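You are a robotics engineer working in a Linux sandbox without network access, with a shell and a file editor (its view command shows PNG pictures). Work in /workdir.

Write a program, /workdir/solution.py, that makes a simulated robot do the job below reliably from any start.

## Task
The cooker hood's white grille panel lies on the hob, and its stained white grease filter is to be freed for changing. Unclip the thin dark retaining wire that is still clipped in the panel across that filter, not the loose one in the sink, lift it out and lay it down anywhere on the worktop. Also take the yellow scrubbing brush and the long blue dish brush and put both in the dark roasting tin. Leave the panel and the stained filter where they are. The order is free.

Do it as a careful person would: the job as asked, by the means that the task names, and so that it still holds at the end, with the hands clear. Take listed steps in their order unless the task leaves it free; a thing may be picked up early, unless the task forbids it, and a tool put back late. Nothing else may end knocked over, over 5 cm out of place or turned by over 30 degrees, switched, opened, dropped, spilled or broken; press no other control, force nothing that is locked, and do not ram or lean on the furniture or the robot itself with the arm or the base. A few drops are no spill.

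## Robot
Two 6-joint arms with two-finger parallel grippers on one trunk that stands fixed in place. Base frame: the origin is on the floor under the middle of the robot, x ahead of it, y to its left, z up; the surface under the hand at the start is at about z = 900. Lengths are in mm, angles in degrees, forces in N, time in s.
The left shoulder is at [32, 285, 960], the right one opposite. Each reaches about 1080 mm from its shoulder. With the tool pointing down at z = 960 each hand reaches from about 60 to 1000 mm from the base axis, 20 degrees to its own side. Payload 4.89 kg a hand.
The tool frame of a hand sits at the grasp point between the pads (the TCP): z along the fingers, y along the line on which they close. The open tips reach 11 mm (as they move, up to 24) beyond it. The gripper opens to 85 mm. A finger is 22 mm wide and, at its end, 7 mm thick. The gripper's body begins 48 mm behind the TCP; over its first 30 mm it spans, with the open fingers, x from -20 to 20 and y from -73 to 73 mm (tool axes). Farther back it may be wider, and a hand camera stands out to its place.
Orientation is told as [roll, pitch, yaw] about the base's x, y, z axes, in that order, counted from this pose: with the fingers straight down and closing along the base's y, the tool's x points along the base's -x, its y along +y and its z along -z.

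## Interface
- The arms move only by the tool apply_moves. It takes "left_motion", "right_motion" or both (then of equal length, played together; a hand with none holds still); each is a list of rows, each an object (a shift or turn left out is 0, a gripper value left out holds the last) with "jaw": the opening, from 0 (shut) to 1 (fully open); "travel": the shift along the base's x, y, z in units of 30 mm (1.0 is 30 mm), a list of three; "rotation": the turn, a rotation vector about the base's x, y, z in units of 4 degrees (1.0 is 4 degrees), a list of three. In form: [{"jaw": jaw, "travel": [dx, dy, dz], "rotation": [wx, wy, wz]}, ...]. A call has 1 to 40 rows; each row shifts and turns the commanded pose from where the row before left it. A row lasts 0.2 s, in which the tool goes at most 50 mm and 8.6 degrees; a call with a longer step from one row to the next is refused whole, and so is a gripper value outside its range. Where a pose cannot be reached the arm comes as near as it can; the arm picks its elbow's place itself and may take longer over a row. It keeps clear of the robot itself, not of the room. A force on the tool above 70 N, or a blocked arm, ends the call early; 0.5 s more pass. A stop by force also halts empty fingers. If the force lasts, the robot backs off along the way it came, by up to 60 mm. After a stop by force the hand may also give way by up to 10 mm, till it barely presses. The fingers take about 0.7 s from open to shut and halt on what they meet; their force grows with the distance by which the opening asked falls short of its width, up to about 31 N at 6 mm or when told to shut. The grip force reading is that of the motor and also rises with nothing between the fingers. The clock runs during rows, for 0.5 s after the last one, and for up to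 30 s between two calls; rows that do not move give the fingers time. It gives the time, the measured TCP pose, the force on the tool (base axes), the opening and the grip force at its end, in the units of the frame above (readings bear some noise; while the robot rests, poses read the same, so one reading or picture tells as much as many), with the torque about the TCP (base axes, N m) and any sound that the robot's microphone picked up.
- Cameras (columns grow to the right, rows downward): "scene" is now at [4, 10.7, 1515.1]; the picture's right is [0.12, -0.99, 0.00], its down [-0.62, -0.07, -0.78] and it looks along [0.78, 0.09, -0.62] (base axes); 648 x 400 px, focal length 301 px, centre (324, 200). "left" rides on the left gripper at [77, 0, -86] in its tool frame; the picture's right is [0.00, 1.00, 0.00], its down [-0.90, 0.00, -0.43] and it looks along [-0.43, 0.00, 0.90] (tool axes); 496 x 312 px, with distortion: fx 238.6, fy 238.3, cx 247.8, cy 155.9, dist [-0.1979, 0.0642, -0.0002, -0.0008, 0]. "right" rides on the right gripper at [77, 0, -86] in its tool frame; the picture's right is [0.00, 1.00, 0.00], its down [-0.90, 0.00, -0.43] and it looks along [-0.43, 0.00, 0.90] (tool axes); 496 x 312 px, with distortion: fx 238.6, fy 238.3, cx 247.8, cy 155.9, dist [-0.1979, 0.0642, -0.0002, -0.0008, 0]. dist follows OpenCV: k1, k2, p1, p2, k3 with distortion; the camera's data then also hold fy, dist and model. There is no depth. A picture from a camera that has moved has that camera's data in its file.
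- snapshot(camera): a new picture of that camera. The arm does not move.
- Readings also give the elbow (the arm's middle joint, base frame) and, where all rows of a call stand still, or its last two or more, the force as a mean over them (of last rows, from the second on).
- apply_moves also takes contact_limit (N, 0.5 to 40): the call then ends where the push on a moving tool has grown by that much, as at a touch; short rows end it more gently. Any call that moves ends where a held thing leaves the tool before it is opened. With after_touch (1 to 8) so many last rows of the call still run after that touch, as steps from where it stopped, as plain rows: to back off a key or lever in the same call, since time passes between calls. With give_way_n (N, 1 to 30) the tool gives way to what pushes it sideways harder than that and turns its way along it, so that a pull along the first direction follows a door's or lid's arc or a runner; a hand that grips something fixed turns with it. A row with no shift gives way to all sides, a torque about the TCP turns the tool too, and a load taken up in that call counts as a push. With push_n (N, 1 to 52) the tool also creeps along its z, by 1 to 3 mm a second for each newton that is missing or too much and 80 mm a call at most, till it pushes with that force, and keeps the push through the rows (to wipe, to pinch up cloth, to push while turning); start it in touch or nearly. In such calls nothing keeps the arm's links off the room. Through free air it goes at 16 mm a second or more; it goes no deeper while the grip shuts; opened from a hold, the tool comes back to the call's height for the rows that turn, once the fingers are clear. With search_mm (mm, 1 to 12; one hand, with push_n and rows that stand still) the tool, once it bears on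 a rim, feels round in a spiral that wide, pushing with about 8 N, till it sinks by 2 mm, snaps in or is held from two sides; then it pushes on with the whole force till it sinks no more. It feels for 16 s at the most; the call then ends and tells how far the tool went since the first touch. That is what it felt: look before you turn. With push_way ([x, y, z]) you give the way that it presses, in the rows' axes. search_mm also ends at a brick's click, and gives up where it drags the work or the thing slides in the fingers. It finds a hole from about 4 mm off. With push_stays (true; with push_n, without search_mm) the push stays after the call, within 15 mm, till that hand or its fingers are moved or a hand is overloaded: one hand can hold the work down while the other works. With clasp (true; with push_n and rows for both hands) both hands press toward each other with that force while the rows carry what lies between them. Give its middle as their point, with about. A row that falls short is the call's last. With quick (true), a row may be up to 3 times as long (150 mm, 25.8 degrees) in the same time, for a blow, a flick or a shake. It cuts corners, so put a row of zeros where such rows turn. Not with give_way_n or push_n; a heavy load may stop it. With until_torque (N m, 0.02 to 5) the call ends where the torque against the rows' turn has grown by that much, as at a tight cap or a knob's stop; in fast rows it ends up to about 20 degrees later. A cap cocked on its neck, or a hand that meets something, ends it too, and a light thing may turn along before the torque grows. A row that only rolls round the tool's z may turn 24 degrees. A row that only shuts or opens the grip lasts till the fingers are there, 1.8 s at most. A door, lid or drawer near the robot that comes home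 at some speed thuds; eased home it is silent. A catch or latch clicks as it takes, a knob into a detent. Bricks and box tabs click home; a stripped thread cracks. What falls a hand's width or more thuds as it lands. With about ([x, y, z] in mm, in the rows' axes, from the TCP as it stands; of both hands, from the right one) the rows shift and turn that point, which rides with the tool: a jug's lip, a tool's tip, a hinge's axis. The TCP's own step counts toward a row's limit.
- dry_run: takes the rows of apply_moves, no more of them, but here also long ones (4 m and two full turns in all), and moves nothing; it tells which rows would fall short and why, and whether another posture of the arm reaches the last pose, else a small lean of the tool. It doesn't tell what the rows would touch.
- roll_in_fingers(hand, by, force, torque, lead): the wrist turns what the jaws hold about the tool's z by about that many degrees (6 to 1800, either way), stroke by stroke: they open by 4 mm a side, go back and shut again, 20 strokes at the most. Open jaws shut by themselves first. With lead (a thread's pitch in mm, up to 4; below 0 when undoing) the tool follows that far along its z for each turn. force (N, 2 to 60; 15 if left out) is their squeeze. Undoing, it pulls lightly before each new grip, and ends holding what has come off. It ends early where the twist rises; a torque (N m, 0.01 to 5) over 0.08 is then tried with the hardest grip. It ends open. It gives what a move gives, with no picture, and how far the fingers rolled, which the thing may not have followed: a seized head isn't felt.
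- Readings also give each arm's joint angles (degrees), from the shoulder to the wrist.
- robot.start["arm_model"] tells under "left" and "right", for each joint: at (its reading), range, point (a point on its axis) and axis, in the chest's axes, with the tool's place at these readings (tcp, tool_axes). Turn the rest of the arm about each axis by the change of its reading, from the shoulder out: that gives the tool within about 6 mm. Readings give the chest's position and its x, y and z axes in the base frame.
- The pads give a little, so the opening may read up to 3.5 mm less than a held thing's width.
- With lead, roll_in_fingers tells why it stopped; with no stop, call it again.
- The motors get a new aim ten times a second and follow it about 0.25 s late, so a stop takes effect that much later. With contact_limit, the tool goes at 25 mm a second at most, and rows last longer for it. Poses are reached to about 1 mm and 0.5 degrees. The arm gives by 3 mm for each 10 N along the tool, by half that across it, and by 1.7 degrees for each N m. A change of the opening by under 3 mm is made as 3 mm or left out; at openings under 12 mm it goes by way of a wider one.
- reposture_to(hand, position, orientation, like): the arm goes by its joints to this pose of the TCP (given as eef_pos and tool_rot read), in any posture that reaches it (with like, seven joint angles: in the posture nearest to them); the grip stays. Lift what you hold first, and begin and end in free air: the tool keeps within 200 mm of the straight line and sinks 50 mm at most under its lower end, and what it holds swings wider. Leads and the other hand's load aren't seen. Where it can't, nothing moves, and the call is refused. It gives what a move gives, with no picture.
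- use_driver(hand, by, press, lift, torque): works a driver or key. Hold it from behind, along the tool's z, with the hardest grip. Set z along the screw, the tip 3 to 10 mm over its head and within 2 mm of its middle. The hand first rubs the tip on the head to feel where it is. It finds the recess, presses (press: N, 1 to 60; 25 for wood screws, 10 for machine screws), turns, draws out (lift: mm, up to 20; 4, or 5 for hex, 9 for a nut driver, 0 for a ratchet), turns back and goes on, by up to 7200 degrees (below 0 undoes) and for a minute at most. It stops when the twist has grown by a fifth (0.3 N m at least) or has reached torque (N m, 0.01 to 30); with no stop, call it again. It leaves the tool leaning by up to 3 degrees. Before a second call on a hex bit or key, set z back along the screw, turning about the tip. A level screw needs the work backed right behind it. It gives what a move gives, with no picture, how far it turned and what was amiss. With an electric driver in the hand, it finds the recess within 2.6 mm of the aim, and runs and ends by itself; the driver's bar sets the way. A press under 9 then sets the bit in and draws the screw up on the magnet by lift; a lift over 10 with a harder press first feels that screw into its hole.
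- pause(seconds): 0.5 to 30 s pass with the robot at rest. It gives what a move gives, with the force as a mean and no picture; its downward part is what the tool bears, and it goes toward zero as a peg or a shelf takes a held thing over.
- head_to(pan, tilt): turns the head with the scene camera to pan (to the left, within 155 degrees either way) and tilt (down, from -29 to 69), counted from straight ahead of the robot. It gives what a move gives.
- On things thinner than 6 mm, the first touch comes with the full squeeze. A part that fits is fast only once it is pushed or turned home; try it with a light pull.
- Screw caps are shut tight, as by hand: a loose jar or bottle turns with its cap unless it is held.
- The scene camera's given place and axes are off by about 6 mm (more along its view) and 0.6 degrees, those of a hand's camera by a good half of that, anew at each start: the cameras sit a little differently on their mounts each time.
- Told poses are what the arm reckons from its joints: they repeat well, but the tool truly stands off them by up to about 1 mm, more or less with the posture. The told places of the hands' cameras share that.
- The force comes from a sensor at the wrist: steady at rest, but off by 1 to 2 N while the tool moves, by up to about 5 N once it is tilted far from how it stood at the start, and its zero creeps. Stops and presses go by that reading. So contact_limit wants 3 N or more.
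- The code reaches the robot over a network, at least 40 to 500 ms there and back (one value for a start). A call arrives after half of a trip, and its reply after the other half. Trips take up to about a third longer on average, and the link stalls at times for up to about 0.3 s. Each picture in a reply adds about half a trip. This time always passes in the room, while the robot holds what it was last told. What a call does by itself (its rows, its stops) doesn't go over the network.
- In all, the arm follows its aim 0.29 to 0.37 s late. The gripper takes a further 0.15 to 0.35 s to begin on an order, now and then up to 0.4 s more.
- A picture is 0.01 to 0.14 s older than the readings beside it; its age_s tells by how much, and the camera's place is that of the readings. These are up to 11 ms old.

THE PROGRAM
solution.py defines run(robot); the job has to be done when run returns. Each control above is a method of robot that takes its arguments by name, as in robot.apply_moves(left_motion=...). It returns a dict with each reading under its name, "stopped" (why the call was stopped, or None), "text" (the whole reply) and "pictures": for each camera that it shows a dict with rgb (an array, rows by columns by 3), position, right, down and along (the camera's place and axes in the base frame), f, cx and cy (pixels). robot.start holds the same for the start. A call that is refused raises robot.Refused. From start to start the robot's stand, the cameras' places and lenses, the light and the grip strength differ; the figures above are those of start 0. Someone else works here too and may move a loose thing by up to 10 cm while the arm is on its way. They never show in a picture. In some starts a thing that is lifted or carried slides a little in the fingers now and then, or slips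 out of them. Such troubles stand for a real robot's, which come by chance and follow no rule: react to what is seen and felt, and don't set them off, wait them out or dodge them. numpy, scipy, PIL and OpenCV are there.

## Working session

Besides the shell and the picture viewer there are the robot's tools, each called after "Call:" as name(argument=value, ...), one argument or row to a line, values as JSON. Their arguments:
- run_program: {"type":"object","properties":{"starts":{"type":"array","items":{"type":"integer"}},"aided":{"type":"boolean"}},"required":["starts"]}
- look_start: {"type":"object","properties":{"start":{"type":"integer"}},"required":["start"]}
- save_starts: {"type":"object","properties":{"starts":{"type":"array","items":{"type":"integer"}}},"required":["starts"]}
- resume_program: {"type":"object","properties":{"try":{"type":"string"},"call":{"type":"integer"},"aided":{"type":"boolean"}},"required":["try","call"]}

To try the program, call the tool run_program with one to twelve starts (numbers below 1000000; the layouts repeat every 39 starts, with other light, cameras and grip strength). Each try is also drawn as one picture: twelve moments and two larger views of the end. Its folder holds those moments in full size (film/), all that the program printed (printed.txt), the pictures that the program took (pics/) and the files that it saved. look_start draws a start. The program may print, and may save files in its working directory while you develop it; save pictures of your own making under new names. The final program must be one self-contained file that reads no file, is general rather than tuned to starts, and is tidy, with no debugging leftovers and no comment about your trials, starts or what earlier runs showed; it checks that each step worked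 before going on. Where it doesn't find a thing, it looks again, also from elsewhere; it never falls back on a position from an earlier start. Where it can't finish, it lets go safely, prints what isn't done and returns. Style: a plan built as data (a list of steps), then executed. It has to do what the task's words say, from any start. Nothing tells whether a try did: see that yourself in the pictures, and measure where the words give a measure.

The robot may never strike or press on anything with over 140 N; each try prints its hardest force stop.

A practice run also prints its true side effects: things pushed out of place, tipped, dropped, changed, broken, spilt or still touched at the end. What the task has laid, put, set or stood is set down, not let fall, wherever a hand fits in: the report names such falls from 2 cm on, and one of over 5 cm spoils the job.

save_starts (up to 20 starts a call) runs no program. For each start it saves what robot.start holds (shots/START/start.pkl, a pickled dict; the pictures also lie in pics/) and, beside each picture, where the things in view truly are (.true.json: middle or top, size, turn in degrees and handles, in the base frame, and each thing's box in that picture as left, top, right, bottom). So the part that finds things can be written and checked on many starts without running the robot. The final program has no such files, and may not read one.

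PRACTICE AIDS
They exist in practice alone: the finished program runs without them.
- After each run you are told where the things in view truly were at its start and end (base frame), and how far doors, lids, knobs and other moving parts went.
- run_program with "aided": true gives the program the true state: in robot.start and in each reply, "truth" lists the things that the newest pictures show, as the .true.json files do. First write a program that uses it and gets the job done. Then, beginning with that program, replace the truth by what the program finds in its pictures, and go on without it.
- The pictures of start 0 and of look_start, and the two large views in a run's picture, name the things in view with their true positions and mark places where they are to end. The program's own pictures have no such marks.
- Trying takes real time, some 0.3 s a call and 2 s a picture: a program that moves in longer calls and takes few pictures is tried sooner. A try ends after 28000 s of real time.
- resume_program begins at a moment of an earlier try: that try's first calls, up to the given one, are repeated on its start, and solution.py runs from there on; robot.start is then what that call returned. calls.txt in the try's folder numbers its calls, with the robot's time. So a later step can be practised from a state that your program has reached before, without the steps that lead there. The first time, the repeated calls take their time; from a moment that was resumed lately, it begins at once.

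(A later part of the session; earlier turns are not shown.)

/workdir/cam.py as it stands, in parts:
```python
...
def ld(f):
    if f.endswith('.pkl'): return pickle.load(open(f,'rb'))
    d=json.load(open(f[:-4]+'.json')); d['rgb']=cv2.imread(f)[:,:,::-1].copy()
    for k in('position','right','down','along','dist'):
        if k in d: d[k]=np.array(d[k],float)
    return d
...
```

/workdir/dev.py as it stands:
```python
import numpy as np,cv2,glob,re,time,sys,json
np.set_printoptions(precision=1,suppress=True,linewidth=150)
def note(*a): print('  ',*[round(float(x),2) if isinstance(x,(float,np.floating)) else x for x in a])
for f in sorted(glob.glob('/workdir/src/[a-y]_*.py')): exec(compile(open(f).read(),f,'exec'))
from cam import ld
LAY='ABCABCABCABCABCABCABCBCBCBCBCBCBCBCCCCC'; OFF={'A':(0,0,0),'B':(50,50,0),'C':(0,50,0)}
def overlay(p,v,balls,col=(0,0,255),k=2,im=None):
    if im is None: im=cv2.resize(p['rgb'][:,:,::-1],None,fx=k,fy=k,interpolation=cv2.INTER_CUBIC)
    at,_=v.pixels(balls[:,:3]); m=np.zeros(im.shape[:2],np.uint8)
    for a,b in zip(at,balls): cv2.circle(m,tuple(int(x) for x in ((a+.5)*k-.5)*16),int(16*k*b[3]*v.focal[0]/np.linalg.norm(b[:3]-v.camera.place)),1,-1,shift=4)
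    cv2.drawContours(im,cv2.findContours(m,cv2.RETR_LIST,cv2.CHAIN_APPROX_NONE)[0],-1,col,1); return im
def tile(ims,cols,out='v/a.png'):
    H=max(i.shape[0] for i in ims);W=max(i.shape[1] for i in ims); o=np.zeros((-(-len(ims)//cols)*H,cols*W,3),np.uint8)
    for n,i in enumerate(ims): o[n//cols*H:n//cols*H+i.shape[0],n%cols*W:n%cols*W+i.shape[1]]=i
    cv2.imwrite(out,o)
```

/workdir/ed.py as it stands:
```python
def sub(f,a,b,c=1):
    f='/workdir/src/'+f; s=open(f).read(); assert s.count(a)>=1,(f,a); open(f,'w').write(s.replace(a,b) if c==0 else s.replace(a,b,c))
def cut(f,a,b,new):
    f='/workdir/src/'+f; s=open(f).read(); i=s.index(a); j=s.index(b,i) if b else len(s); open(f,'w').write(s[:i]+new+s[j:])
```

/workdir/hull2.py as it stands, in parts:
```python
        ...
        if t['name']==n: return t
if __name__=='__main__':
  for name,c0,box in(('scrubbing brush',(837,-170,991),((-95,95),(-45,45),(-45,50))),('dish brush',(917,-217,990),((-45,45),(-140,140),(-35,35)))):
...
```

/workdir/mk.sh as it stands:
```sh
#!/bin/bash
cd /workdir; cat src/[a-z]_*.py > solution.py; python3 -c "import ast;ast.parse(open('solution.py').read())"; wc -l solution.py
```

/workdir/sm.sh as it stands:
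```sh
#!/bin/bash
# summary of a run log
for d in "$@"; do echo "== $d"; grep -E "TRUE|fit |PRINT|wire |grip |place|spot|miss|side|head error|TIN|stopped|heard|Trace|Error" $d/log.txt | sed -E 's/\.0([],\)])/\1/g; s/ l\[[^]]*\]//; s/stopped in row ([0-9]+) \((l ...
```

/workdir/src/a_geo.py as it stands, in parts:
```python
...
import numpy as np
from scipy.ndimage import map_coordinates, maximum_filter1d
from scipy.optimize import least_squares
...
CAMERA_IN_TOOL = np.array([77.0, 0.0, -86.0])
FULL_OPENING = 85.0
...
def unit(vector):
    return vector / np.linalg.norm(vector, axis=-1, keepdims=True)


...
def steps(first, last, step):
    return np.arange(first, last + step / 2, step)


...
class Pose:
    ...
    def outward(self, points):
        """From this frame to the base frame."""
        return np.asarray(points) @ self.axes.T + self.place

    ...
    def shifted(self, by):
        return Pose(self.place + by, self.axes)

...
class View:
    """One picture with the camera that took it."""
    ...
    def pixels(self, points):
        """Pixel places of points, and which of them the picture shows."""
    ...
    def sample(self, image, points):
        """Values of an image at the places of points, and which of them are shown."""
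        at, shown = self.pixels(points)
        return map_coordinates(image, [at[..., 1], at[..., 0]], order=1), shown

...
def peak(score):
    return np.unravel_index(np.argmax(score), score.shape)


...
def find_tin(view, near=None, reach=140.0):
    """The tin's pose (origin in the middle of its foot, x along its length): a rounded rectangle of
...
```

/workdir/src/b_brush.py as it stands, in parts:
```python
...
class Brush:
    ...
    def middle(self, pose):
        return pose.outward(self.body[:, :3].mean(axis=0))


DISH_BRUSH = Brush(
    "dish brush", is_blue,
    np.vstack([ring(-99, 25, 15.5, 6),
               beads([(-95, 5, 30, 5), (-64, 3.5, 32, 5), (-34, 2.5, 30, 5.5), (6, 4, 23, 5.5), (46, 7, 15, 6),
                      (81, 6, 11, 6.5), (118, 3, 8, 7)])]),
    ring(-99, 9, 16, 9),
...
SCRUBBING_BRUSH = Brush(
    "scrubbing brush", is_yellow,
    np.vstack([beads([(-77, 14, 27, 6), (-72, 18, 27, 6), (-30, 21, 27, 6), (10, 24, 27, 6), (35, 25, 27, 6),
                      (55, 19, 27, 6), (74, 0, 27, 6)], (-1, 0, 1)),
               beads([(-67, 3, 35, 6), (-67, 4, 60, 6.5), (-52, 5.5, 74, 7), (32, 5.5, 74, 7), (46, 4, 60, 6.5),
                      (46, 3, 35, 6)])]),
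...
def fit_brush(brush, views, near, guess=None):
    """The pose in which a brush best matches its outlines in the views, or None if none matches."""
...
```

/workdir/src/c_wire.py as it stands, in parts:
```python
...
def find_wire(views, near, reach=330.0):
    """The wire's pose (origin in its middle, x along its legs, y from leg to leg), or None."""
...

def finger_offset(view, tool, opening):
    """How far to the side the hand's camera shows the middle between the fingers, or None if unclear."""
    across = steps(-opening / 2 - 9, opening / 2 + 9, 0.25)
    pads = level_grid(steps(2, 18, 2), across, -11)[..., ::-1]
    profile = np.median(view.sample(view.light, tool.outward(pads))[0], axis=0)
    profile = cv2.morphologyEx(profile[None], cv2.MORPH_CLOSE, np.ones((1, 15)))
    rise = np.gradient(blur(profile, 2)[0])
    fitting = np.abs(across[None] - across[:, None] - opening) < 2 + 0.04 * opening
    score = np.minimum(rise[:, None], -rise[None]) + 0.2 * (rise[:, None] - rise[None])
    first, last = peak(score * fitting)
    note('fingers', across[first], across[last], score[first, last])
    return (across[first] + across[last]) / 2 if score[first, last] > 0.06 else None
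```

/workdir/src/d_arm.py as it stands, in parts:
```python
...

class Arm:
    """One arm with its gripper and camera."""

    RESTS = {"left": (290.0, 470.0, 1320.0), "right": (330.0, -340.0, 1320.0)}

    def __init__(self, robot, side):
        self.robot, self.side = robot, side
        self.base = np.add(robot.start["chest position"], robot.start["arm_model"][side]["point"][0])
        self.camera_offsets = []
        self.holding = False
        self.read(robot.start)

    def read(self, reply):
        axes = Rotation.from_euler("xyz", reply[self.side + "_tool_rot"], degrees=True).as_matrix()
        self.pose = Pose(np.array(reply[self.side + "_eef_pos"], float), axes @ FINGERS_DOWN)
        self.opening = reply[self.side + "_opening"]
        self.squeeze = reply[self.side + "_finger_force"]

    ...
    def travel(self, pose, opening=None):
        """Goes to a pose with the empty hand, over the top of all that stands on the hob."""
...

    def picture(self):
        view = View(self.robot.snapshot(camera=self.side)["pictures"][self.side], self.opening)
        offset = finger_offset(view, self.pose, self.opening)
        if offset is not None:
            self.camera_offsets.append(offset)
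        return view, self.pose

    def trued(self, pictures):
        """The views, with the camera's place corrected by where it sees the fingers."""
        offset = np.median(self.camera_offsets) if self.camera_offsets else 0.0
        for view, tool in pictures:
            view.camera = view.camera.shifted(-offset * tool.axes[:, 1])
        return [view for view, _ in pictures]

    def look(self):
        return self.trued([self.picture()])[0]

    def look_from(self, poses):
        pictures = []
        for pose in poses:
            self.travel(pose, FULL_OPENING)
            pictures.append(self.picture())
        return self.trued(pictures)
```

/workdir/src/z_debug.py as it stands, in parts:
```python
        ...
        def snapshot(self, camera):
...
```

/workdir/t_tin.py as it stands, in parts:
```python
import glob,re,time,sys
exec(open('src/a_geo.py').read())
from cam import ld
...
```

Call:
run_program(
  starts=[11,12,13,14,15,16,17,18],
  aided=true,
)

```text
start 11: the program ran to its end; ended at 280 s after 128 calls; force stops 0; side effects: none; picture: runs/018_start11/film.png
truly, at the start (base frame, mm): hood grille panel middle [882.0, 0.0, 998.0], turned -90.0 degrees; scrubbing brush middle [837.0, -120.0, 991.0], turned 0.0 degrees; roasting tin middle [505.0, 200.0, 932.0], turned -90.0 degrees; dish brush middle [917.0, -167.0, 990.0], turned -92.0 degrees
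truly, at the end (base frame, mm): hood grille panel middle [882.0, 0.0, 998.0], turned -90.0 degrees; scrubbing brush middle [460.0, 198.0, 946.0], turned -90.0 degrees; roasting tin middle [505.0, 200.0, 932.0], turned -90.0 degrees; dish brush middle [562.0, 198.0, 924.0], turned -90.0 degrees
truly, parts that move: oven mode dial turns from 0 (shut) to 270 (open) degrees: 0 at the start, 0 to 0 on the way, 0 at the end; left slide bolt slides from 0 (shut) to 12 (open) mm: 0 at the start, 0 to 0 on the way, 0 at the end; spray trigger turns from 0 (shut) to 20 (open) degrees: -0 at the start, -0 to -0 on the way, -0 at the end; back left knob turns from 0 (shut) to 170 (open) degrees: 0 at the start, 0 to 0 on the way, 0 at the end; back right knob turns from 0 (shut) to 170 (open) degrees: 0 at the start, 0 to 0 on the way, 0 at the end; front right knob turns from 0 (shut) to 170 (open) degrees: 0 at the start, 0 to 0 on the way, 0 at the end; front left knob turns from 0 (shut) to 170 (open) degrees: 0 at the start, 0 to 0 on the way, 0 at the end; top drawer unit drawer slides from 0 (shut) to 475 (open) mm: 0 at the start, 0 to 0 on the way, 0 at the end
put the scrubbing brush in the tin: it slipped out of the fingers
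Done. cpu 18

start 12: the program ran to its end; ended at 226 s after 105 calls; force stops 0; side effects: none; picture: runs/018_start12/film.png
truly, at the start (base frame, mm): hood grille panel middle [882.0, -50.0, 998.0], turned -90.0 degrees; scrubbing brush middle [837.0, -170.0, 991.0], turned 0.0 degrees; roasting tin middle [505.0, 150.0, 932.0], turned -90.0 degrees; dish brush middle [917.0, -217.0, 990.0], turned -92.0 degrees; oven temperature dial middle [347.0, -248.0, 806.0], turned to 0.0 degrees (shut 0.0, open 260.0); oven mode dial middle [347.0, 92.0, 806.0], turned to 0.0 degrees (shut 0.0, open 270.0)
truly, at the end (base frame, mm): hood grille panel middle [882.0, -49.0, 998.0], turned -90.0 degrees; scrubbing brush middle [467.0, 141.0, 946.0], turned 90.0 degrees; roasting tin middle [505.0, 150.0, 932.0], turned -90.0 degrees; dish brush middle [572.0, 138.0, 924.0], turned -91.0 degrees
truly, parts that move: oven temperature dial turns from 0 (shut) to 260 (open) degrees: 0 at the start, 0 to 0 on the way, 0 at the end; oven mode dial turns from 0 (shut) to 270 (open) degrees: 0 at the start, 0 to 0 on the way, 0 at the end; front left knob turns from 0 (shut) to 170 (open) degrees: 0 at the start, 0 to 0 on the way, 0 at the end; left slide bolt slides from 0 (shut) to 12 (open) mm: 0 at the start, 0 to 0 on the way, 0 at the end; spray trigger turns from 0 (shut) to 20 (open) degrees: -0 at the start, -0 to -0 on the way, -0 at the end; back left knob turns from 0 (shut) to 170 (open) degrees: 0 at the start, 0 to 0 on the way, 0 at the end; back right knob turns from 0 (shut) to 170 (open) degrees: 0 at the start, 0 to 0 on the way, 0 at the end; front right knob turns from 0 (shut) to 170 (open) degrees: 0 at the start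, 0 to 0 on the way, 0 at the end
Done. cpu 16

start 13: the program ran to its end; ended at 221 s after 106 calls; force stops 0; side effects: none; picture: runs/018_start13/film.png
truly, at the start (base frame, mm): hood grille panel middle [932.0, 0.0, 998.0], turned -90.0 degrees; scrubbing brush middle [887.0, -120.0, 991.0], turned 0.0 degrees; roasting tin middle [555.0, 200.0, 932.0], turned -90.0 degrees; dish brush middle [967.0, -167.0, 990.0], turned -92.0 degrees; oven mode dial middle [397.0, 142.0, 806.0], turned to 0.0 degrees (shut 0.0, open 270.0)
truly, at the end (base frame, mm): hood grille panel middle [932.0, 2.0, 998.0], turned -90.0 degrees; scrubbing brush middle [515.0, 192.0, 946.0], turned 89.0 degrees; roasting tin middle [555.0, 200.0, 932.0], turned -90.0 degrees; dish brush middle [620.0, 188.0, 924.0], turned -93.0 degrees
truly, parts that move: oven mode dial turns from 0 (shut) to 270 (open) degrees: 0 at the start, 0 to 0 on the way, 0 at the end; front left knob turns from 0 (shut) to 170 (open) degrees: 0 at the start, 0 to 0 on the way, 0 at the end; spray trigger turns from 0 (shut) to 20 (open) degrees: -0 at the start, -0 to -0 on the way, -0 at the end; left slide bolt slides from 0 (shut) to 12 (open) mm: 0 at the start, 0 to 0 on the way, 0 at the end; back left knob turns from 0 (shut) to 170 (open) degrees: 0 at the start, 0 to 0 on the way, 0 at the end; back right knob turns from 0 (shut) to 170 (open) degrees: 0 at the start, 0 to 0 on the way, 0 at the end; front right knob turns from 0 (shut) to 170 (open) degrees: 0 at the start, 0 to 0 on the way, 0 at the end; top drawer unit drawer slides from 0 (shut) to 475 (open) mm: 0 at the start, 0 to 0 on the way, 0 at the end
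Done. cpu 16

start 14: the program ran to its end; ended at 269 s after 103 calls; force stops 0; side effects: none; picture: runs/018_start14/film.png
truly, at the start (base frame, mm): hood grille panel middle [882.0, 0.0, 998.0], turned -90.0 degrees; scrubbing brush middle [837.0, -120.0, 991.0], turned 0.0 degrees; roasting tin middle [505.0, 200.0, 932.0], turned -90.0 degrees; dish brush middle [917.0, -167.0, 990.0], turned -92.0 degrees; front left knob middle [715.0, -262.0, 920.0], turned to 0.0 degrees (shut 0.0, open 170.0); retaining wire middle [861.0, 147.0, 954.0], turned -90.0 degrees; front right knob middle [793.0, -262.0, 920.0], turned to 0.0 degrees (shut 0.0, open 170.0)
truly, at the end (base frame, mm): hood grille panel middle [882.0, 0.0, 998.0], turned -90.0 degrees; scrubbing brush middle [457.0, 203.0, 946.0], turned 90.0 degrees; roasting tin middle [505.0, 200.0, 932.0], turned -90.0 degrees; dish brush middle [559.0, 198.0, 924.0], turned -90.0 degrees
truly, parts that move: front left knob turns from 0 (shut) to 170 (open) degrees: 0 at the start, 0 to 0 on the way, 0 at the end; front right knob turns from 0 (shut) to 170 (open) degrees: 0 at the start, 0 to 0 on the way, 0 at the end; oven mode dial turns from 0 (shut) to 270 (open) degrees: 0 at the start, 0 to 0 on the way, 0 at the end; spray trigger turns from 0 (shut) to 20 (open) degrees: -0 at the start, -0 to -0 on the way, -0 at the end; left slide bolt slides from 0 (shut) to 12 (open) mm: 0 at the start, 0 to 0 on the way, 0 at the end; back left knob turns from 0 (shut) to 170 (open) degrees: 0 at the start, 0 to 0 on the way, 0 at the end; back right knob turns from 0 (shut) to 170 (open) degrees: 0 at the start, 0 to 0 on the way, 0 at the end; top drawer unit drawer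 slides from 0 (shut) to 475 (open) mm: 0 at the start, 0 to 0 on the way, 0 at the end
Done. cpu 16

start 15: the program ran to its end; ended at 230 s after 106 calls; force stops 0; side effects: none; picture: runs/018_start15/film.png
truly, at the start (base frame, mm): hood grille panel middle [882.0, -50.0, 998.0], turned -90.0 degrees; scrubbing brush middle [837.0, -170.0, 991.0], turned 0.0 degrees; roasting tin middle [505.0, 150.0, 932.0], turned -90.0 degrees; dish brush middle [917.0, -217.0, 990.0], turned -92.0 degrees; oven temperature dial middle [347.0, -248.0, 806.0], turned to 0.0 degrees (shut 0.0, open 260.0); oven mode dial middle [347.0, 92.0, 806.0], turned to 0.0 degrees (shut 0.0, open 270.0)
truly, at the end (base frame, mm): hood grille panel middle [882.0, -50.0, 998.0], turned -90.0 degrees; scrubbing brush middle [454.0, 151.0, 946.0], turned 90.0 degrees; roasting tin middle [505.0, 150.0, 932.0], turned -90.0 degrees; dish brush middle [552.0, 147.0, 924.0], turned -94.0 degrees
truly, parts that move: oven temperature dial turns from 0 (shut) to 260 (open) degrees: 0 at the start, 0 to 0 on the way, 0 at the end; oven mode dial turns from 0 (shut) to 270 (open) degrees: 0 at the start, 0 to 0 on the way, 0 at the end; spray trigger turns from 0 (shut) to 20 (open) degrees: -0 at the start, -0 to -0 on the way, -0 at the end; left slide bolt slides from 0 (shut) to 12 (open) mm: 0 at the start, 0 to 0 on the way, -0 at the end; back left knob turns from 0 (shut) to 170 (open) degrees: 0 at the start, 0 to 0 on the way, 0 at the end; back right knob turns from 0 (shut) to 170 (open) degrees: 0 at the start, 0 to 0 on the way, 0 at the end; front right knob turns from 0 (shut) to 170 (open) degrees: 0 at the start, 0 to 0 on the way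, 0 at the end; front left knob turns from 0 (shut) to 170 (open) degrees: 0 at the start, 0 to 0 on the way, 0 at the end
Done. cpu 16

start 16: the program ran to its end; ended at 250 s after 106 calls; force stops 0; side effects: none; picture: runs/018_start16/film.png
truly, at the start (base frame, mm): hood grille panel middle [932.0, 0.0, 998.0], turned -90.0 degrees; scrubbing brush middle [887.0, -120.0, 991.0], turned 0.0 degrees; roasting tin middle [555.0, 200.0, 932.0], turned -90.0 degrees; dish brush middle [967.0, -167.0, 990.0], turned -92.0 degrees; oven temperature dial middle [397.0, -198.0, 806.0], turned to 0.0 degrees (shut 0.0, open 260.0)
truly, at the end (base frame, mm): hood grille panel middle [932.0, 1.0, 998.0], turned -90.0 degrees; scrubbing brush middle [506.0, 202.0, 946.0], turned 90.0 degrees; roasting tin middle [555.0, 200.0, 932.0], turned -90.0 degrees; dish brush middle [605.0, 198.0, 924.0], turned -92.0 degrees
truly, parts that move: oven temperature dial turns from 0 (shut) to 260 (open) degrees: 0 at the start, 0 to 0 on the way, 0 at the end; oven mode dial turns from 0 (shut) to 270 (open) degrees: 0 at the start, 0 to 0 on the way, 0 at the end; front left knob turns from 0 (shut) to 170 (open) degrees: 0 at the start, 0 to 0 on the way, 0 at the end; left slide bolt slides from 0 (shut) to 12 (open) mm: 0 at the start, 0 to 0 on the way, -0 at the end; spray trigger turns from 0 (shut) to 20 (open) degrees: -0 at the start, -0 to -0 on the way, -0 at the end; back left knob turns from 0 (shut) to 170 (open) degrees: 0 at the start, 0 to 0 on the way, 0 at the end; front right knob turns from 0 (shut) to 170 (open) degrees: 0 at the start, 0 to 0 on the way, 0 at the end; top drawer unit drawer slides from 0 (shut)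 to 475 (open) mm: 0 at the start, 0 to 0 on the way, 0 at the end
Done. cpu 16

start 17: the program ran to its end; ended at 240 s after 106 calls; force stops 0; side effects: none; picture: runs/018_start17/film.png
truly, at the start (base frame, mm): hood grille panel middle [882.0, 0.0, 998.0], turned -90.0 degrees; scrubbing brush middle [837.0, -120.0, 991.0], turned 0.0 degrees; roasting tin middle [505.0, 200.0, 932.0], turned -90.0 degrees; dish brush middle [917.0, -167.0, 990.0], turned -92.0 degrees; front left knob middle [715.0, -262.0, 920.0], turned to 0.0 degrees (shut 0.0, open 170.0); oven mode dial middle [347.0, 142.0, 806.0], turned to 0.0 degrees (shut 0.0, open 270.0); oven temperature dial middle [347.0, -198.0, 806.0], turned to 0.0 degrees (shut 0.0, open 260.0)
truly, at the end (base frame, mm): hood grille panel middle [882.0, 0.0, 998.0], turned -90.0 degrees; scrubbing brush middle [459.0, 204.0, 946.0], turned 88.0 degrees; roasting tin middle [505.0, 200.0, 932.0], turned -90.0 degrees; dish brush middle [560.0, 194.0, 924.0], turned -94.0 degrees
truly, parts that move: front left knob turns from 0 (shut) to 170 (open) degrees: 0 at the start, 0 to 0 on the way, 0 at the end; oven mode dial turns from 0 (shut) to 270 (open) degrees: 0 at the start, 0 to 0 on the way, 0 at the end; oven temperature dial turns from 0 (shut) to 260 (open) degrees: 0 at the start, 0 to 0 on the way, 0 at the end; spray trigger turns from 0 (shut) to 20 (open) degrees: -0 at the start, -0 to -0 on the way, -0 at the end; left slide bolt slides from 0 (shut) to 12 (open) mm: 0 at the start, 0 to 0 on the way, 0 at the end; back left knob turns from 0 (shut) to 170 (open) degrees: 0 at the start, 0 to 0 on the way, 0 at the end; back right knob turns from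 0 (shut) to 170 (open) degrees: 0 at the start, 0 to 0 on the way, 0 at the end; front right knob turns from 0 (shut) to 170 (open) degrees: 0 at the start, 0 to 0 on the way, 0 at the end
Done. cpu 16

start 18: the program ran to its end; ended at 229 s after 105 calls; force stops 0; side effects: none; picture: runs/018_start18/film.png
truly, at the start (base frame, mm): hood grille panel middle [882.0, -50.0, 998.0], turned -90.0 degrees; scrubbing brush middle [837.0, -170.0, 991.0], turned 0.0 degrees; roasting tin middle [505.0, 150.0, 932.0], turned -90.0 degrees; dish brush middle [917.0, -217.0, 990.0], turned -92.0 degrees; oven mode dial middle [347.0, 92.0, 806.0], turned to 0.0 degrees (shut 0.0, open 270.0)
truly, at the end (base frame, mm): hood grille panel middle [882.0, -50.0, 998.0], turned -90.0 degrees; scrubbing brush middle [466.0, 143.0, 946.0], turned 90.0 degrees; roasting tin middle [505.0, 150.0, 932.0], turned -90.0 degrees; dish brush middle [571.0, 140.0, 924.0], turned -90.0 degrees
truly, parts that move: oven mode dial turns from 0 (shut) to 270 (open) degrees: 0 at the start, 0 to 0 on the way, 0 at the end; front left knob turns from 0 (shut) to 170 (open) degrees: 0 at the start, 0 to 0 on the way, 0 at the end; left slide bolt slides from 0 (shut) to 12 (open) mm: 0 at the start, 0 to 0 on the way, 0 at the end; spray trigger turns from 0 (shut) to 20 (open) degrees: -0 at the start, -0 to -0 on the way, -0 at the end; back left knob turns from 0 (shut) to 170 (open) degrees: 0 at the start, 0 to 0 on the way, 0 at the end; back right knob turns from 0 (shut) to 170 (open) degrees: 0 at the start, 0 to 0 on the way, 0 at the end; front right knob turns from 0 (shut) to 170 (open) degrees: 0 at the start, 0 to 0 on the way, 0 at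 the end; top drawer unit drawer slides from 0 (shut) to 475 (open) mm: 0 at the start, 0 to 0 on the way, 0 at the end
Done. cpu 16
```

```bash
cd /workdir; W=150 ./sm.sh runs/018_start11 | sed -n '14,50p'; for d in runs/018_*; do echo $d; grep -A22 "STEP feel_wire" $d/log.txt | grep -E "^l |side" | sed -E 's/ l\[[^]]*\]//; s/stopped in row.*//; s/\{.*\}//' | grep -E "o0\.|o2\.|side" | head -5 | cut -c1-90; grep -E "TRUE retaining|wire [0-9]" $d/log.txt | tail -2 | cut -c1-100; done
```

```text
PIC 15 scene TRUE dish brush ([562, 198, 924], -90, 0)
fit dish brush 0.61 [556.1 193.3 936. ] [-14.2   1.2  91.3] 912.34
fit scrubbing brush 0.35 [ 833.5 -120.3  994.2] [ 0.2 -1.1  0.2] 950.87
grip (-8, 0, 74) [ 828.4 -120.5 1026.1] [-0.5 -3.   0. ] 0.18
fit scrubbing brush 0.37 [ 833.  -120.3  995.4] [-0.2 -1.3  0.1] 951.91
fit scrubbing brush 0.73 [ 832.5 -120.1  996.4] [-0.5 -1.6  0.3] 952.58
place [460.8 194.6 976.6] [ 1.5 -0.   0. ] 89.99 
r t113.2 [ 802.5  -97.7 1070.9] tw0 F[ 0.  -0.4 -0.4] o0.0 35.2  stopped in row 7 (right hand): the held thing left the tool; the comma 
PRINT put the scrubbing brush in the tin: it slipped out of the fingers
PIC 24 scene TRUE scrubbing brush ([834, -118, 991], -2, 0)
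fit scrubbing brush 0.41 [ 831.  -117.3  993.4] [ 0.1 -1.9 -2. ] 949.35
fit dish brush 0.6 [555.9 192.3 937. ] [-14.6  -0.9  92.3] 910.21
grip (-8, 0, 74) [ 825.5 -117.2 1025.3] [-0.5 -3.   0. ] -1.96
fit scrubbing brush 0.42 [ 830.3 -117.3  995. ] [-0.  -3.  -2.2] 949.72
fit scrubbing brush 0.72 [ 830.2 -117.2  996.2] [-0.2 -2.6 -2. ] 951.31
PIC 32 scene TRUE scrubbing brush ([834, -117, 991], -2, 0)
place [460.9 206.  976.7] [-0.4  0.2  0. ] -89.87 
PIC 33 scene TRUE scrubbing brush ([459, 198, 1030], -90, 3)
r t166.8 [461.1 206.6 989.2] tw-90 F[ 0.1  0.1 -0.1] o25.6 43.4 {'contact_limit': 4.5} TOUCH22
PIC 34 scene TRUE scrubbing brush ([460, 198, 950], -90, 3)
PIC 35 scene TRUE scrubbing brush ([460, 198, 946], -90, 0)
fit scrubbing brush 0.33 [454.8 200.1 960.9] [ -0.7  -0.1 -90.1] 918.66
fit dish brush 0.59 [556.1 191.6 936.7] [-14.   -1.3  92.3] 909.39
wire 0.77 [850.4 145.8 952.9] [  0.2   0.4 179. ]
wire room 0.0 951.18 954.69
miss -1.02 0.94 [821.9 237.  976.4] 0.28
miss 0.28 0.94 [821.9 237.  976.4] 0.28
l t225.3 [822.1 236.4 978.5] tw0 F[-0.2  0.   1.2] o0.0 35.6 {'contact_limit': 3.5} TOUCH13
side [-0.1  0.2  0.3]
spot [398.7 643.8 924. ] 90.0 [-28.2 -91.3  20.6]
l t241.1 [ 822.   236.8 1164.5] tw0 F[-0.3  0.4 -0.5] o1.9 37.7   ['heard: pop']
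l t257.1 [398.7 644.2 923.9] tw90 F[ 0.1 -0.1  1.6] o1.9 36.8 {'contact_limit': 3.5} TOUCH9
PIC 48 left TRUE retaining wire ([488, 684, 902], 0, 0)
wire 0.72 [489.7 682.5 902.2] [ 0.8  0.  90.9]
wire room 42.86 900.99 903.51
PRINT Done.
runs/018_start11
l t222.0 [821.8 237.5 988.5] tw1 F[-0.1  0.5  0.7] o0.0 35.1   
l t225.3 [822.1 236.4 978.5] tw0 F[-0.2  0.   1.2] o0.0 35.6  
l t226.4 [821.8 237.6 981.6] tw0 F[-0.2  0.4  0.2] o0.0 35.8   
   side [-0.1  0.2  0.3]
l t234.3 [822.  236.9 973.9] tw0 F[-0.8 -0.5  0.4] o2.4 37.5   
   PIC 48 left TRUE retaining wire ([488.0, 684.0, 902.0], 0.0, 0)
   wire 0.72 [489.7 682.5 902.2] [ 0.8  0.  90.9]
runs/018_start12
l t173.0 [807.8 186.6 986.9] tw-0 F[0.2 0.3 0.6] o0.0 25.6   
l t176.4 [808.9 186.8 978.4] tw-0 F[ 0.  -0.1  1.3] o0.0 21.8  
l t177.5 [808.8 187.  981.2] tw-0 F[0.2 0.2 0.5] o0.0 25.8   
   side [ 0.2 -0.1  0.3]
l t182.0 [808.2 186.7 973.9] tw-0 F[0.6 0.6 0.9] o2.1 25.5   
   PIC 39 left TRUE retaining wire ([514.0, 621.0, 902.0], 0.0, 0)
   wire 0.74 [512.7 617.1 900. ] [-1.   0.4 89.9]
runs/018_start13
l t166.0 [823.5 236.3 990.9] tw0 F[-0.5  0.1  0.2] o0.0 26.8   
l t170.4 [823.3 235.7 979. ] tw0 F[-0.5 -0.4  1. ] o0.0 27.1  
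l t171.4 [823.2 237.  982.1] tw0 F[-0.1  0.3 -0.3] o0.0 26.8   
   side [0.2 0.6 0.3]
l t176.7 [823.4 236.8 974.5] tw0 F[ 0.8 -0.9  0.4] o2.4 26.9   
   PIC 39 left TRUE retaining wire ([561.0, 765.0, 902.0], 0.0, 0)
   wire 0.76 [558.4 758.4 906.8] [ 0.5  0.4 90. ]
runs/018_start14
l t207.4 [822.4 234.8 991.6] tw0 F[-0.3 -0.2 -0.2] o0.0 21.6   
l t212.2 [821.7 234.8 978.2] tw1 F[-0.5 -0.8  1. ] o0.0 21.4  
l t213.5 [822.2 235.8 981.2] tw1 F[-0.6  0.1  0.2] o0.0 21.8   
   side [0.6 0.3 0. ]
l t218.8 [821.5 235.6 974. ] tw0 F[ 0.  -0.4  0.3] o2.3 20.7   
   PIC 38 left TRUE retaining wire ([489.0, 678.0, 902.0], 1.0, 0)
   wire 0.7 [490.6 672.4 901.9] [ 0.2  0.4 90.9]
runs/018_start15
l t172.6 [806.9 186.3 996.5] tw-1 F[-0.4  0.7  0.7] o0.0 19.6   
l t178.3 [807.3 186.3 978.4] tw0 F[-0.1 -0.2  1.4] o0.0 20.1  
l t179.3 [806.  185.8 981.7] tw0 F[-0.2  0.3  0.2] o0.0 19.4   
   side [ 0.3  0.9 -0.3]
l t186.6 [806.4 186.4 974.5] tw-0 F[ 0.  -1.8  0.2] o2.0 20.0   
   PIC 38 left TRUE retaining wire ([489.0, 658.0, 902.0], 0.0, 0)
   wire 0.78 [484.1 660.8 906.9] [ 0.2  2.2 88.6]
runs/018_start16
l t189.2 [826.  237.6 987.7] tw-1 F[-0.3  0.2  0.4] o0.0 28.2   
l t191.8 [826.5 237.6 979.2] tw0 F[0.4 0.2 1. ] o0.0 25.2  
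l t192.9 [826.6 237.5 982.5] tw0 F[-0.4  0.   0.2] o0.0 28.3   
   side [-0.4  0.3  0.5]
l t201.6 [826.9 237.8 975.3] tw0 F[-1.   0.6  2. ] o2.0 28.5   
   PIC 38 left TRUE retaining wire ([538.0, 772.0, 902.0], 0.0, 0)
   wire 0.68 [539.  772.1 895.1] [ 0.2  2.1 88.6]
runs/018_start17
l t180.8 [825.1 236.6 992.7] tw1 F[ 0.4 -0.1  0.2] o0.0 26.1   
l t184.9 [824.8 236.6 978.6] tw1 F[0.6 0.4 0.7] o0.0 22.3  
l t186.0 [824.8 236.6 982. ] tw1 F[ 0.8  0.1 -0.3] o0.0 26.1   
   side [ 0.3  0.  -0.7]
l t193.8 [824.7 236.8 975. ] tw1 F[-0.1  0.   1. ] o2.3 26.4   
   PIC 38 left TRUE retaining wire ([501.0, 675.0, 902.0], 1.0, 0)
   wire 0.77 [501.8 671.6 900.9] [179.9   1.3  90.5]
runs/018_start18
l t177.7 [818.1 188.2 978.4] tw0 F[-0.1 -0.2  0.7] o0.0 19.2   
l t179.0 [818.2 187.9 978.3] tw0 F[0.  0.2 1.1] o0.0 14.7  
l t180.0 [818.4 187.9 981.6] tw1 F[-0.2  0.2 -0.5] o0.0 19.1   
   side [-0.5 -0.   0.3]
l t184.5 [818.4 187.8 973.7] tw0 F[ 0.  -0.1 -0.1] o2.3 17.5   
   PIC 39 left TRUE retaining wire ([503.0, 652.0, 902.0], 0.0, 0)
   wire 0.72 [503.1 646.1 890.3] [-178.9    0.    89.3]
```

```bash
cd /workdir; cat > t_z.py <<'E'
import re,glob,numpy as np,sys
for d in sorted(glob.glob('runs/01[358]_*')):
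    L=open(d+'/log.txt').read().split('\n'); o={'l':85,'r':85}; W={'left':[],'right':[]}; M={'left':[],'right':[]}; wz=[]; bz=[]
    for l in L:
        m=re.match(r'([lr]) t.* o([\d.]+) ',l)
        if m: o[m[1]]=float(m[2])
        m=re.match(r'\s+PIC \d+ (\w+)',l)
        if m: cam=m[1]
        m=re.match(r'\s+fingers (\S+) (\S+) (\S+)',l)
        if m and o[cam[0]]>80 and float(m[3])>.06: W[cam].append((float(m[2])-float(m[1]))-o[cam[0]]); M[cam].append((float(m[2])+float(m[1]))/2)
        m=re.match(r'\s+wire [\d.]+ \[(.*?)\]',l)
        if m: z=float(m[1].split()[2]); wz.append(round(z-(951 if z>925 else 901),1))
        m=re.match(r'\s+fit scrubbing brush [\d.]+ \[(.*?)\]',l)
        if m and not bz: bz=np.array(m[1].split(),float)
        if len(bz): bz=list(bz)
    print(d,'L',np.round(W['left'],1),round(np.median(M['left']),1),wz,'| R',round(np.median(W['right']),1),round(np.std(W['right']),1),round(np.median(M['right']),1),np.round(bz[2]-991,1),round((bz[0]-833.4+25)%50-25,1))
E
python3 t_z.py
```

```text
runs/013_start0 L [-4.2 -1.5 -5.2 -2.  -1.7 -4.  -2.5 -1.5] 1.2 [3.9, 2.8, 0.3] | R -0.5 0.6 2.6 3.7 -16.2
runs/015_start10 L [-1.5  5.2  5.2 -2.5  5.2  5.2  5.2  5.2  5.2] -1.1 [4.5, 5.3, 3.6] | R -4.8 0.4 1.0 5.8 4.6
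runs/015_start5 L [0.8 0.  0.5 0.3 0.3 0. ] -0.1 [2.3, -0.9] | R 2.8 0.5 -1.9 4.7 0.9
runs/015_start7 L [4.  3.8 3.5 3.5 3.8] -0.4 [3.8, 2.5] | R -3.7 0.3 2.2 8.5 3.9
runs/018_start11 L [-0.3  0.2  0.2 -0.1] 2.7 [1.9, 1.2] | R 3.4 0.6 -2.5 2.9 -0.2
runs/018_start12 L [1.  1.  1.2 1.  1.5] 1.0 [-0.5, -1.0] | R -0.3 0.5 -1.6 6.4 3.6
runs/018_start13 L [3.  4.  1.7 3.7 3.5] -2.1 [5.2, 5.8] | R 1.2 0.6 -0.9 6.6 2.2
runs/018_start14 L [-0.5  0.8  0.5  0.3  0.8] -1.6 [1.7, 0.9] | R 3.3 0.3 1.4 0.2 -2.5
runs/018_start15 L [5.4 5.4 5.4 5.4 5.4] -4.3 [6.2, 5.9] | R 4.7 0.7 4.0 -8.4 -2.5
runs/018_start16 L [0.4 0.4 0.7 0.2 0.7] 2.8 [-1.9, -5.9] | R 1.2 1.0 -5.5 -0.2 0.6
runs/018_start17 L [-0.1 -0.3 -0.1 -0.6 -0.1 -0.3] -0.0 [1.9, -0.1] | R 1.7 0.5 -0.9 2.2 -1.4
runs/018_start18 L [-1.6 -1.1 -1.6 -1.6] 0.7 [-8.4, -10.7] | R -4.6 0.6 -0.8 5.7 4.8
```

```bash
cd /workdir; cat > t_cal.py <<'E'
exec(open('dev.py').read())
from scipy.ndimage import gaussian_filter
SH=np.stack(np.meshgrid(*[steps(-12,12,1)]*3,indexing='ij'),-1)
def edges(h=42.5,tip=11,w=11):
    P=[];N=[]
    for s in(1,-1):
        for z in np.linspace(-16,tip-4,6): P.append((-w,s*h,z)); N.append((0,-s,0))
        for x in np.linspace(-w+3,w-3,6): P.append((x,s*h,tip)); N.append((0,-s,0))
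        for y in np.linspace(1.5,5,4): P.append((w,s*(h+y),tip)); N.append((0,0,1.4))
    return np.array(P,float),np.array(N,float)*.8
def vol(v,tool,P,N):
    o=v.sample(v.fine,tool.outward(P+N-SH[...,None,:]))[0]; i=v.sample(v.fine,tool.outward(P-N-SH[...,None,:]))[0]
    return np.clip(o-i,-1,1).mean(-1)
def toolof(p):
    v=View(p); cam=np.array([[0,1,0],[-.9,0,-.43],[-.43,0,.9]]).T; cam=unit(cam.T).T
    ax=v.camera.axes@cam.T; return v,Pose(v.camera.place-ax@CAMERA_IN_TOOL,ax)
if __name__=='__main__':
  P,N=edges(); ims=[]
  for d in sorted(glob.glob('runs/01[358]_*')):
    out=[]
    for h,ids in(('left',slice(1,4)),('right',slice(2,6))):
        tot=0; each=[]
        for f in sorted(glob.glob(d+f'/pics/*_{h}.png'))[ids]:
            p=ld(f); v,tool=toolof(p); s=vol(v,tool,P,N); tot=tot+s; each.append(SH[peak(s)])
        s=gaussian_filter(tot/len(each),.7); best=SH[s>s.max()*.97].mean(0); out+=[h,best,round(s.max(),2),np.ptp(each,axis=0)]
        k=4; im=cv2.resize(p['rgb'][:,:,::-1],None,fx=k,fy=k,interpolation=cv2.INTER_CUBIC)
        for a in v.pixels(tool.outward(P-best))[0]: cv2.circle(im,tuple(int(x) for x in (a+.5)*k-.5),2,(0,0,255),-1)
        ims.append(np.hstack([im[720:1100,520:760],im[720:1100,1230:1470]]))
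    print(d,*out)
  tile(ims[:12],4)
E
time python3 t_cal.py
```

```text
runs/013_start0 left [ 5.5 -1.   0.5] 0.38 [1. 1. 2.] right [ 3.  -2.  -0.5] 0.21 [23. 18. 24.]
runs/015_start10 left [-3.3  2.   4.7] 0.39 [3. 1. 0.] right [ 5.  -2.  -5.8] 0.47 [4. 2. 3.]
runs/015_start5 left [ 1.2  0.  -2.6] 0.35 [3. 1. 1.] right [0. 1. 5.] 0.51 [2. 0. 2.]
runs/015_start7 left [-3.5  1.   3. ] 0.41 [1. 0. 0.] right [ 7.  -2.  -3.5] 0.55 [1. 0. 2.]
runs/018_start11 left [ 2.5 -2.   0.5] 0.39 [0. 0. 0.] right [-1.5  2.   4.5] 0.46 [4. 2. 4.]
runs/018_start12 left [-0.2 -1.8 -1.2] 0.36 [1. 1. 2.] right [2.3 2.  1.7] 0.48 [1. 0. 2.]
runs/018_start13 left [-0.6  1.8  5.6] 0.39 [12.  6. 16.] right [3. 1. 3.] 0.48 [4. 2. 2.]
runs/018_start14 left [0.5 2.  1.5] 0.38 [0. 0. 0.] right [-1. -1.  3.] 0.48 [3. 0. 4.]
runs/018_start15 left [-4.7  4.   5.3] 0.41 [1. 0. 1.] right [-3.8 -3.  -1. ] 0.48 [1. 0. 1.]
runs/018_start16 left [ 1.3 -3.  -4.7] 0.37 [2. 0. 1.] right [0. 5. 1.] 0.45 [10.  4. 11.]
runs/018_start17 left [2. 1. 0.] 0.38 [3. 0. 0.] right [1.3 0.  0.3] 0.5 [2. 0. 1.]
runs/018_start18 left [ 1.5  0.  -6.5] 0.35 [1. 0. 1.] right [ 5.  0. -5.] 0.5 [1. 0. 1.]
real	0m16.603s
user	0m13.612s
sys	0m1.482s
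```

View /workdir/v/a.png

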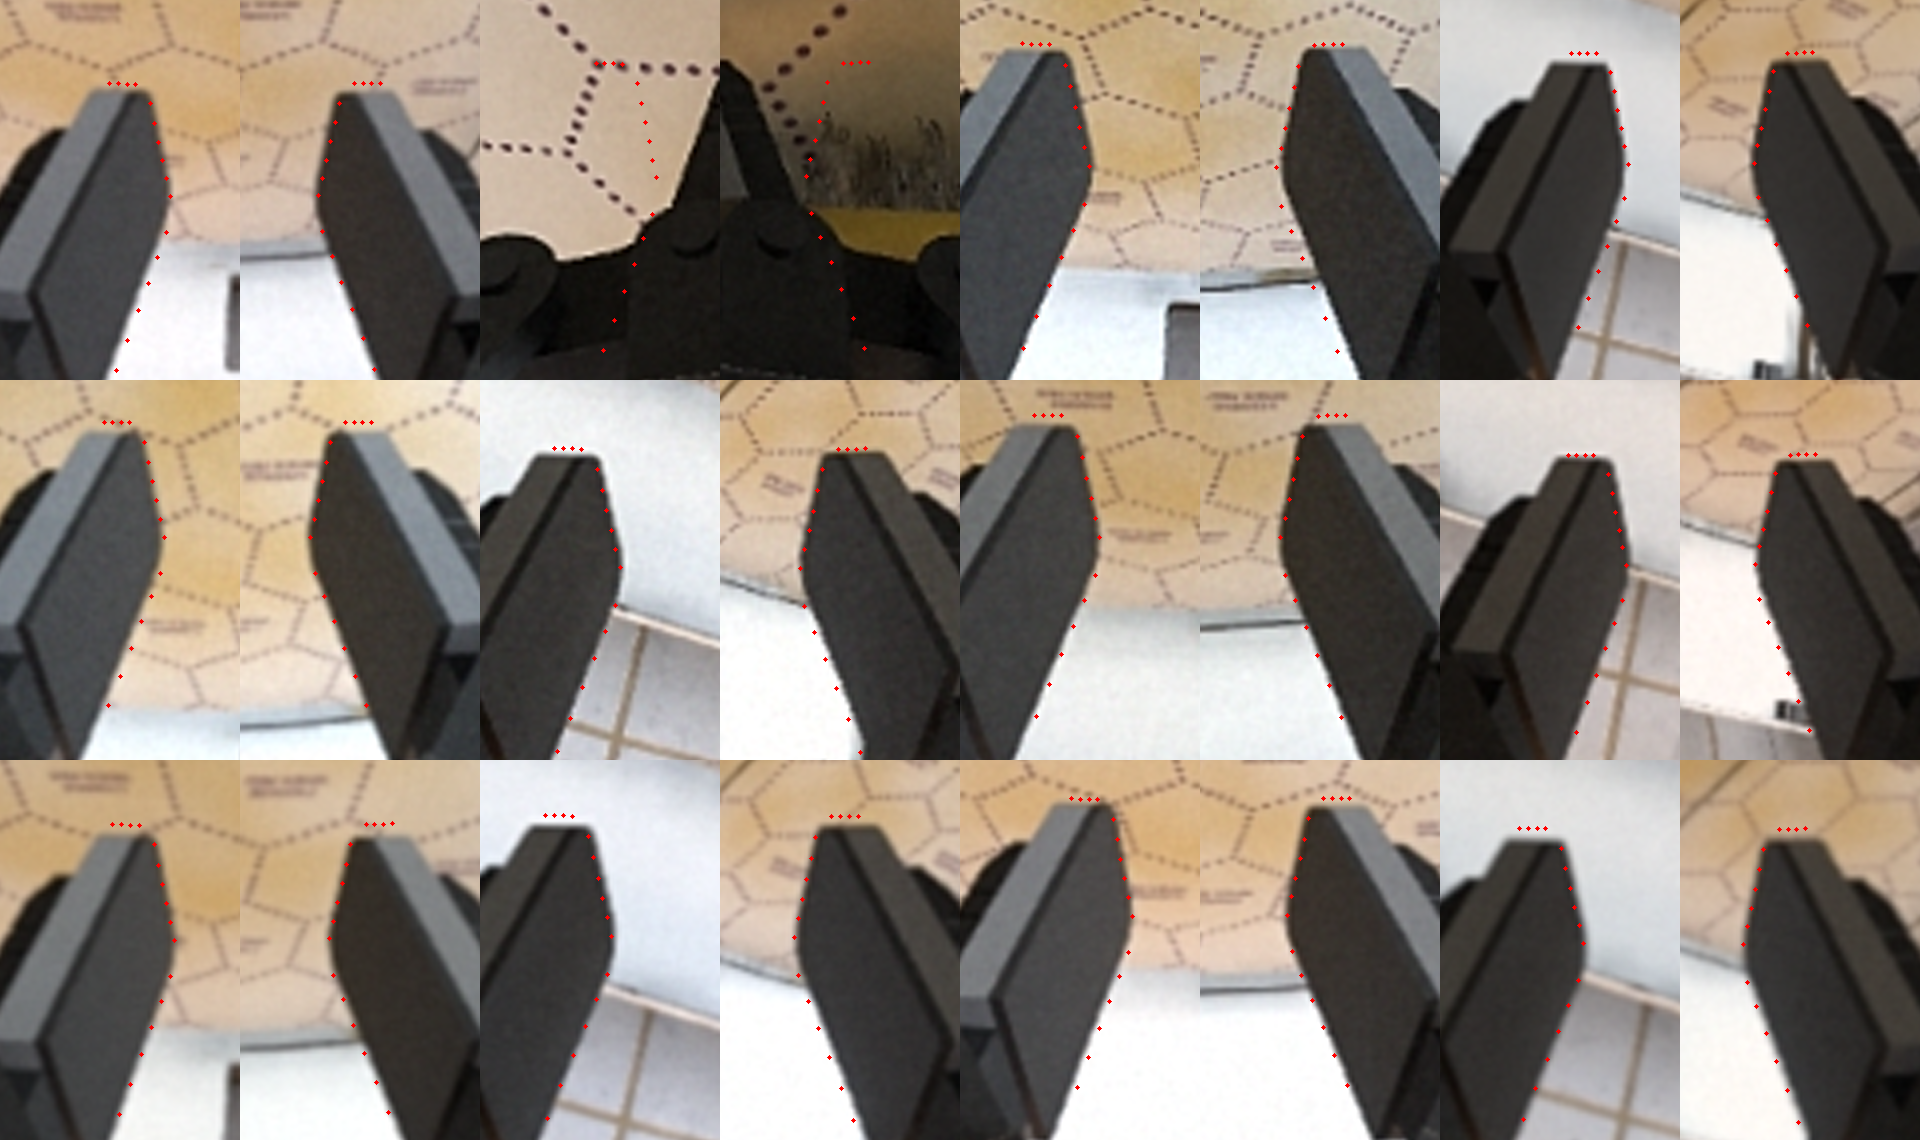

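```bash
cd /workdir; cp -r src src_v1; python3 - <<'E'
from ed import *
cut('c_wire.py','\n\ndef finger_offset',None,'')
sub('a_geo.py','from scipy.ndimage import map_coordinates, maximum_filter1d','from scipy.ndimage import gaussian_filter, map_coordinates, maximum_filter1d')
sub('d_arm.py','''class Arm:''','''CAMERA_SHIFTS = np.stack(np.meshgrid(*[steps(-11, 11, 1)] * 3, indexing="ij"), axis=-1)


def finger_match(view, tool):
    """How well the outline of the open fingers matches a view, for each shift of the camera on its mount."""
    half = FULL_OPENING / 2
    edge = [((-11, half, z), (0, -0.8, 0)) for z in np.linspace(-16, 7, 6)]
    edge += [((x, half, 11), (0, -0.8, 0)) for x in np.linspace(-8, 8, 6)]
    edge += [((11, half + y, 11), (0, 0, 1.1)) for y in np.linspace(1.5, 5, 4)]
    points, normals = np.vstack([edge, np.array(edge) * [1, -1, 1]]).swapaxes(0, 1)
    beside, within = [view.sample(view.fine, tool.outward(points + side * normals - CAMERA_SHIFTS[..., None, :]))[0]
                      for side in (1, -1)]
    return gaussian_filter(np.clip(beside - within, -1, 1).mean(axis=-1), 0.7)


class Arm:''')
sub('d_arm.py','''        self.camera_offsets = []
''','''        self.finger_matches = 0.0
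        self.camera_shift = np.zeros(3)
''')
cut('d_arm.py','    def picture(self)',None,'''    def picture(self):
        """A view from the hand and the tool's pose at it. Open fingers in it show how the camera truly sits."""
        view = View(self.robot.snapshot(camera=self.side)["pictures"][self.side], self.opening)
        if self.opening > FULL_OPENING - 1.5:
            match = finger_match(view, self.pose)
            if match.max() > 0.2:
                self.finger_matches += match
                self.camera_shift = CAMERA_SHIFTS[self.finger_matches > 0.97 * self.finger_matches.max()].mean(axis=0)
            note('fingers', match.max(), self.camera_shift)
        return view, self.pose

    def trued(self, view, tool):
        view.camera = view.camera.shifted(tool.axes @ self.camera_shift)
        return view

    def look(self):
        return self.trued(*self.picture())

    def look_from(self, poses):
        pictures = []
        for pose in poses:
            self.travel(pose, FULL_OPENING)
            pictures.append(self.picture())
        return [self.trued(*picture) for picture in pictures]
''')
E
./mk.sh; cat > t_cal2.py <<'E'
exec(open('dev.py').read())
def note(*a): pass
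def toolof(p):
    v=View(p,85); cam=np.array([[0,1,0],[-.9,0,-.43],[-.43,0,.9]]).T; cam=unit(cam.T).T
    ax=v.camera.axes@cam.T; return v,Pose(v.camera.place-ax@CAMERA_IN_TOOL,ax)
def cal(fs):
    vt=[toolof(ld(f)) for f in fs]; ms=[finger_match(*x) for x in vt]; m=sum(x for x in ms if x.max()>.2); sh=CAMERA_SHIFTS[m>.97*m.max()].mean(0)
    for v,t in vt: v.camera=v.camera.shifted(t.axes@sh)
    return [v for v,t in vt],sh,[round(float(x.max()),2) for x in ms]
for d in sorted(glob.glob('runs/01[58]_*')):
    o=np.array(OFF[LAY[int(d.split('start')[1])%39]])
    R=sorted(glob.glob(d+'/pics/*_right.png')); L=sorted(glob.glob(d+'/pics/*_left.png'))
    vs,sh,mx=cal(R[1:6]); tin=find_tin(vs[0],np.array([505,150,900.])+o,39)
    D=fit_brush(DISH_BRUSH,vs[1:3],np.array([930,-230,975.])+o); S=fit_brush(SCRUBBING_BRUSH,vs[3:5],np.array([850,-170,975.])+o)
    vl,sl,ml=cal(L[1:4]); w=find_wire(vl,np.array([860,60,950.])+o)
    print(d[5:],mx,'tin',tin.place[:2]-o[:2],'dish',DISH_BRUSH.middle(D)-o,'scrub',SCRUBBING_BRUSH.middle(S)-o,'wire',w.place-o)
E
python3 t_cal2.py
```

```text
1267 solution.py
015_start10 [0.4, 0.51, 0.52, 0.39, 0.57] tin [499. 144.] dish [ 918.1 -223.8  989.2] scrub [ 835.2 -171.6  992.9] wire [862.   98.6 952. ]
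015_start5 [0.47, 0.56, 0.59, 0.36, 0.61] tin [508. 150.] dish [ 917.2 -224.1  989.4] scrub [ 834.8 -171.5  992.9] wire [864.6  97.5 954.1]
015_start7 [0.41, 0.54, 0.61, 0.49, 0.6] tin [505. 150.] dish [ 915.2 -221.6  990.2] scrub [ 833.5 -169.3  992.2] wire [858.1  96.3 953.6]
018_start11 [0.41, 0.47, 0.51, 0.37, 0.6] tin [505. 144.] dish [ 916.4 -223.6  991.2] scrub [ 834.  -170.8  993.2] wire [856.1  97.  951.7]
018_start12 [0.46, 0.52, 0.53, 0.38, 0.59] tin [508. 144.] dish [ 917.8 -222.4  988.4] scrub [ 835.8 -170.   992.6] wire [854.8  96.3 951.4]
018_start13 [0.48, 0.45, 0.56, 0.42, 0.57] tin [508. 144.] dish [ 916.9 -221.6  990.1] scrub [ 834.9 -169.1  991.9] wire [857.8  95.5 951.8]
018_start14 [0.41, 0.51, 0.53, 0.37, 0.58] tin [499. 150.] dish [ 913.9 -223.2  988. ] scrub [ 831.4 -170.3  990.3] wire [859.2  95.7 951.4]
018_start15 [0.47, 0.53, 0.52, 0.37, 0.58] tin [502. 147.] dish [ 915.7 -221.3  986.5] scrub [ 833.7 -169.1  989.1] wire [858.9  96.1 952.4]
018_start16 [0.41, 0.43, 0.55, 0.4, 0.57] tin [499. 144.] dish [ 917.3 -223.4  986.7] scrub [ 834.2 -170.8  990.4] wire [860.2  97.3 952.9]
018_start17 [0.43, 0.52, 0.53, 0.37, 0.6] tin [499. 147.] dish [ 914.3 -223.4  988. ] scrub [ 831.5 -171.2  991. ] wire [859.   97.6 952.2]
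018_start18 [0.48, 0.53, 0.49, 0.39, 0.6] tin [505. 144.] dish [ 915.9 -223.7  989.3] scrub [ 833.7 -171.5  992.4] wire [858.1  98.7 948.3]
```

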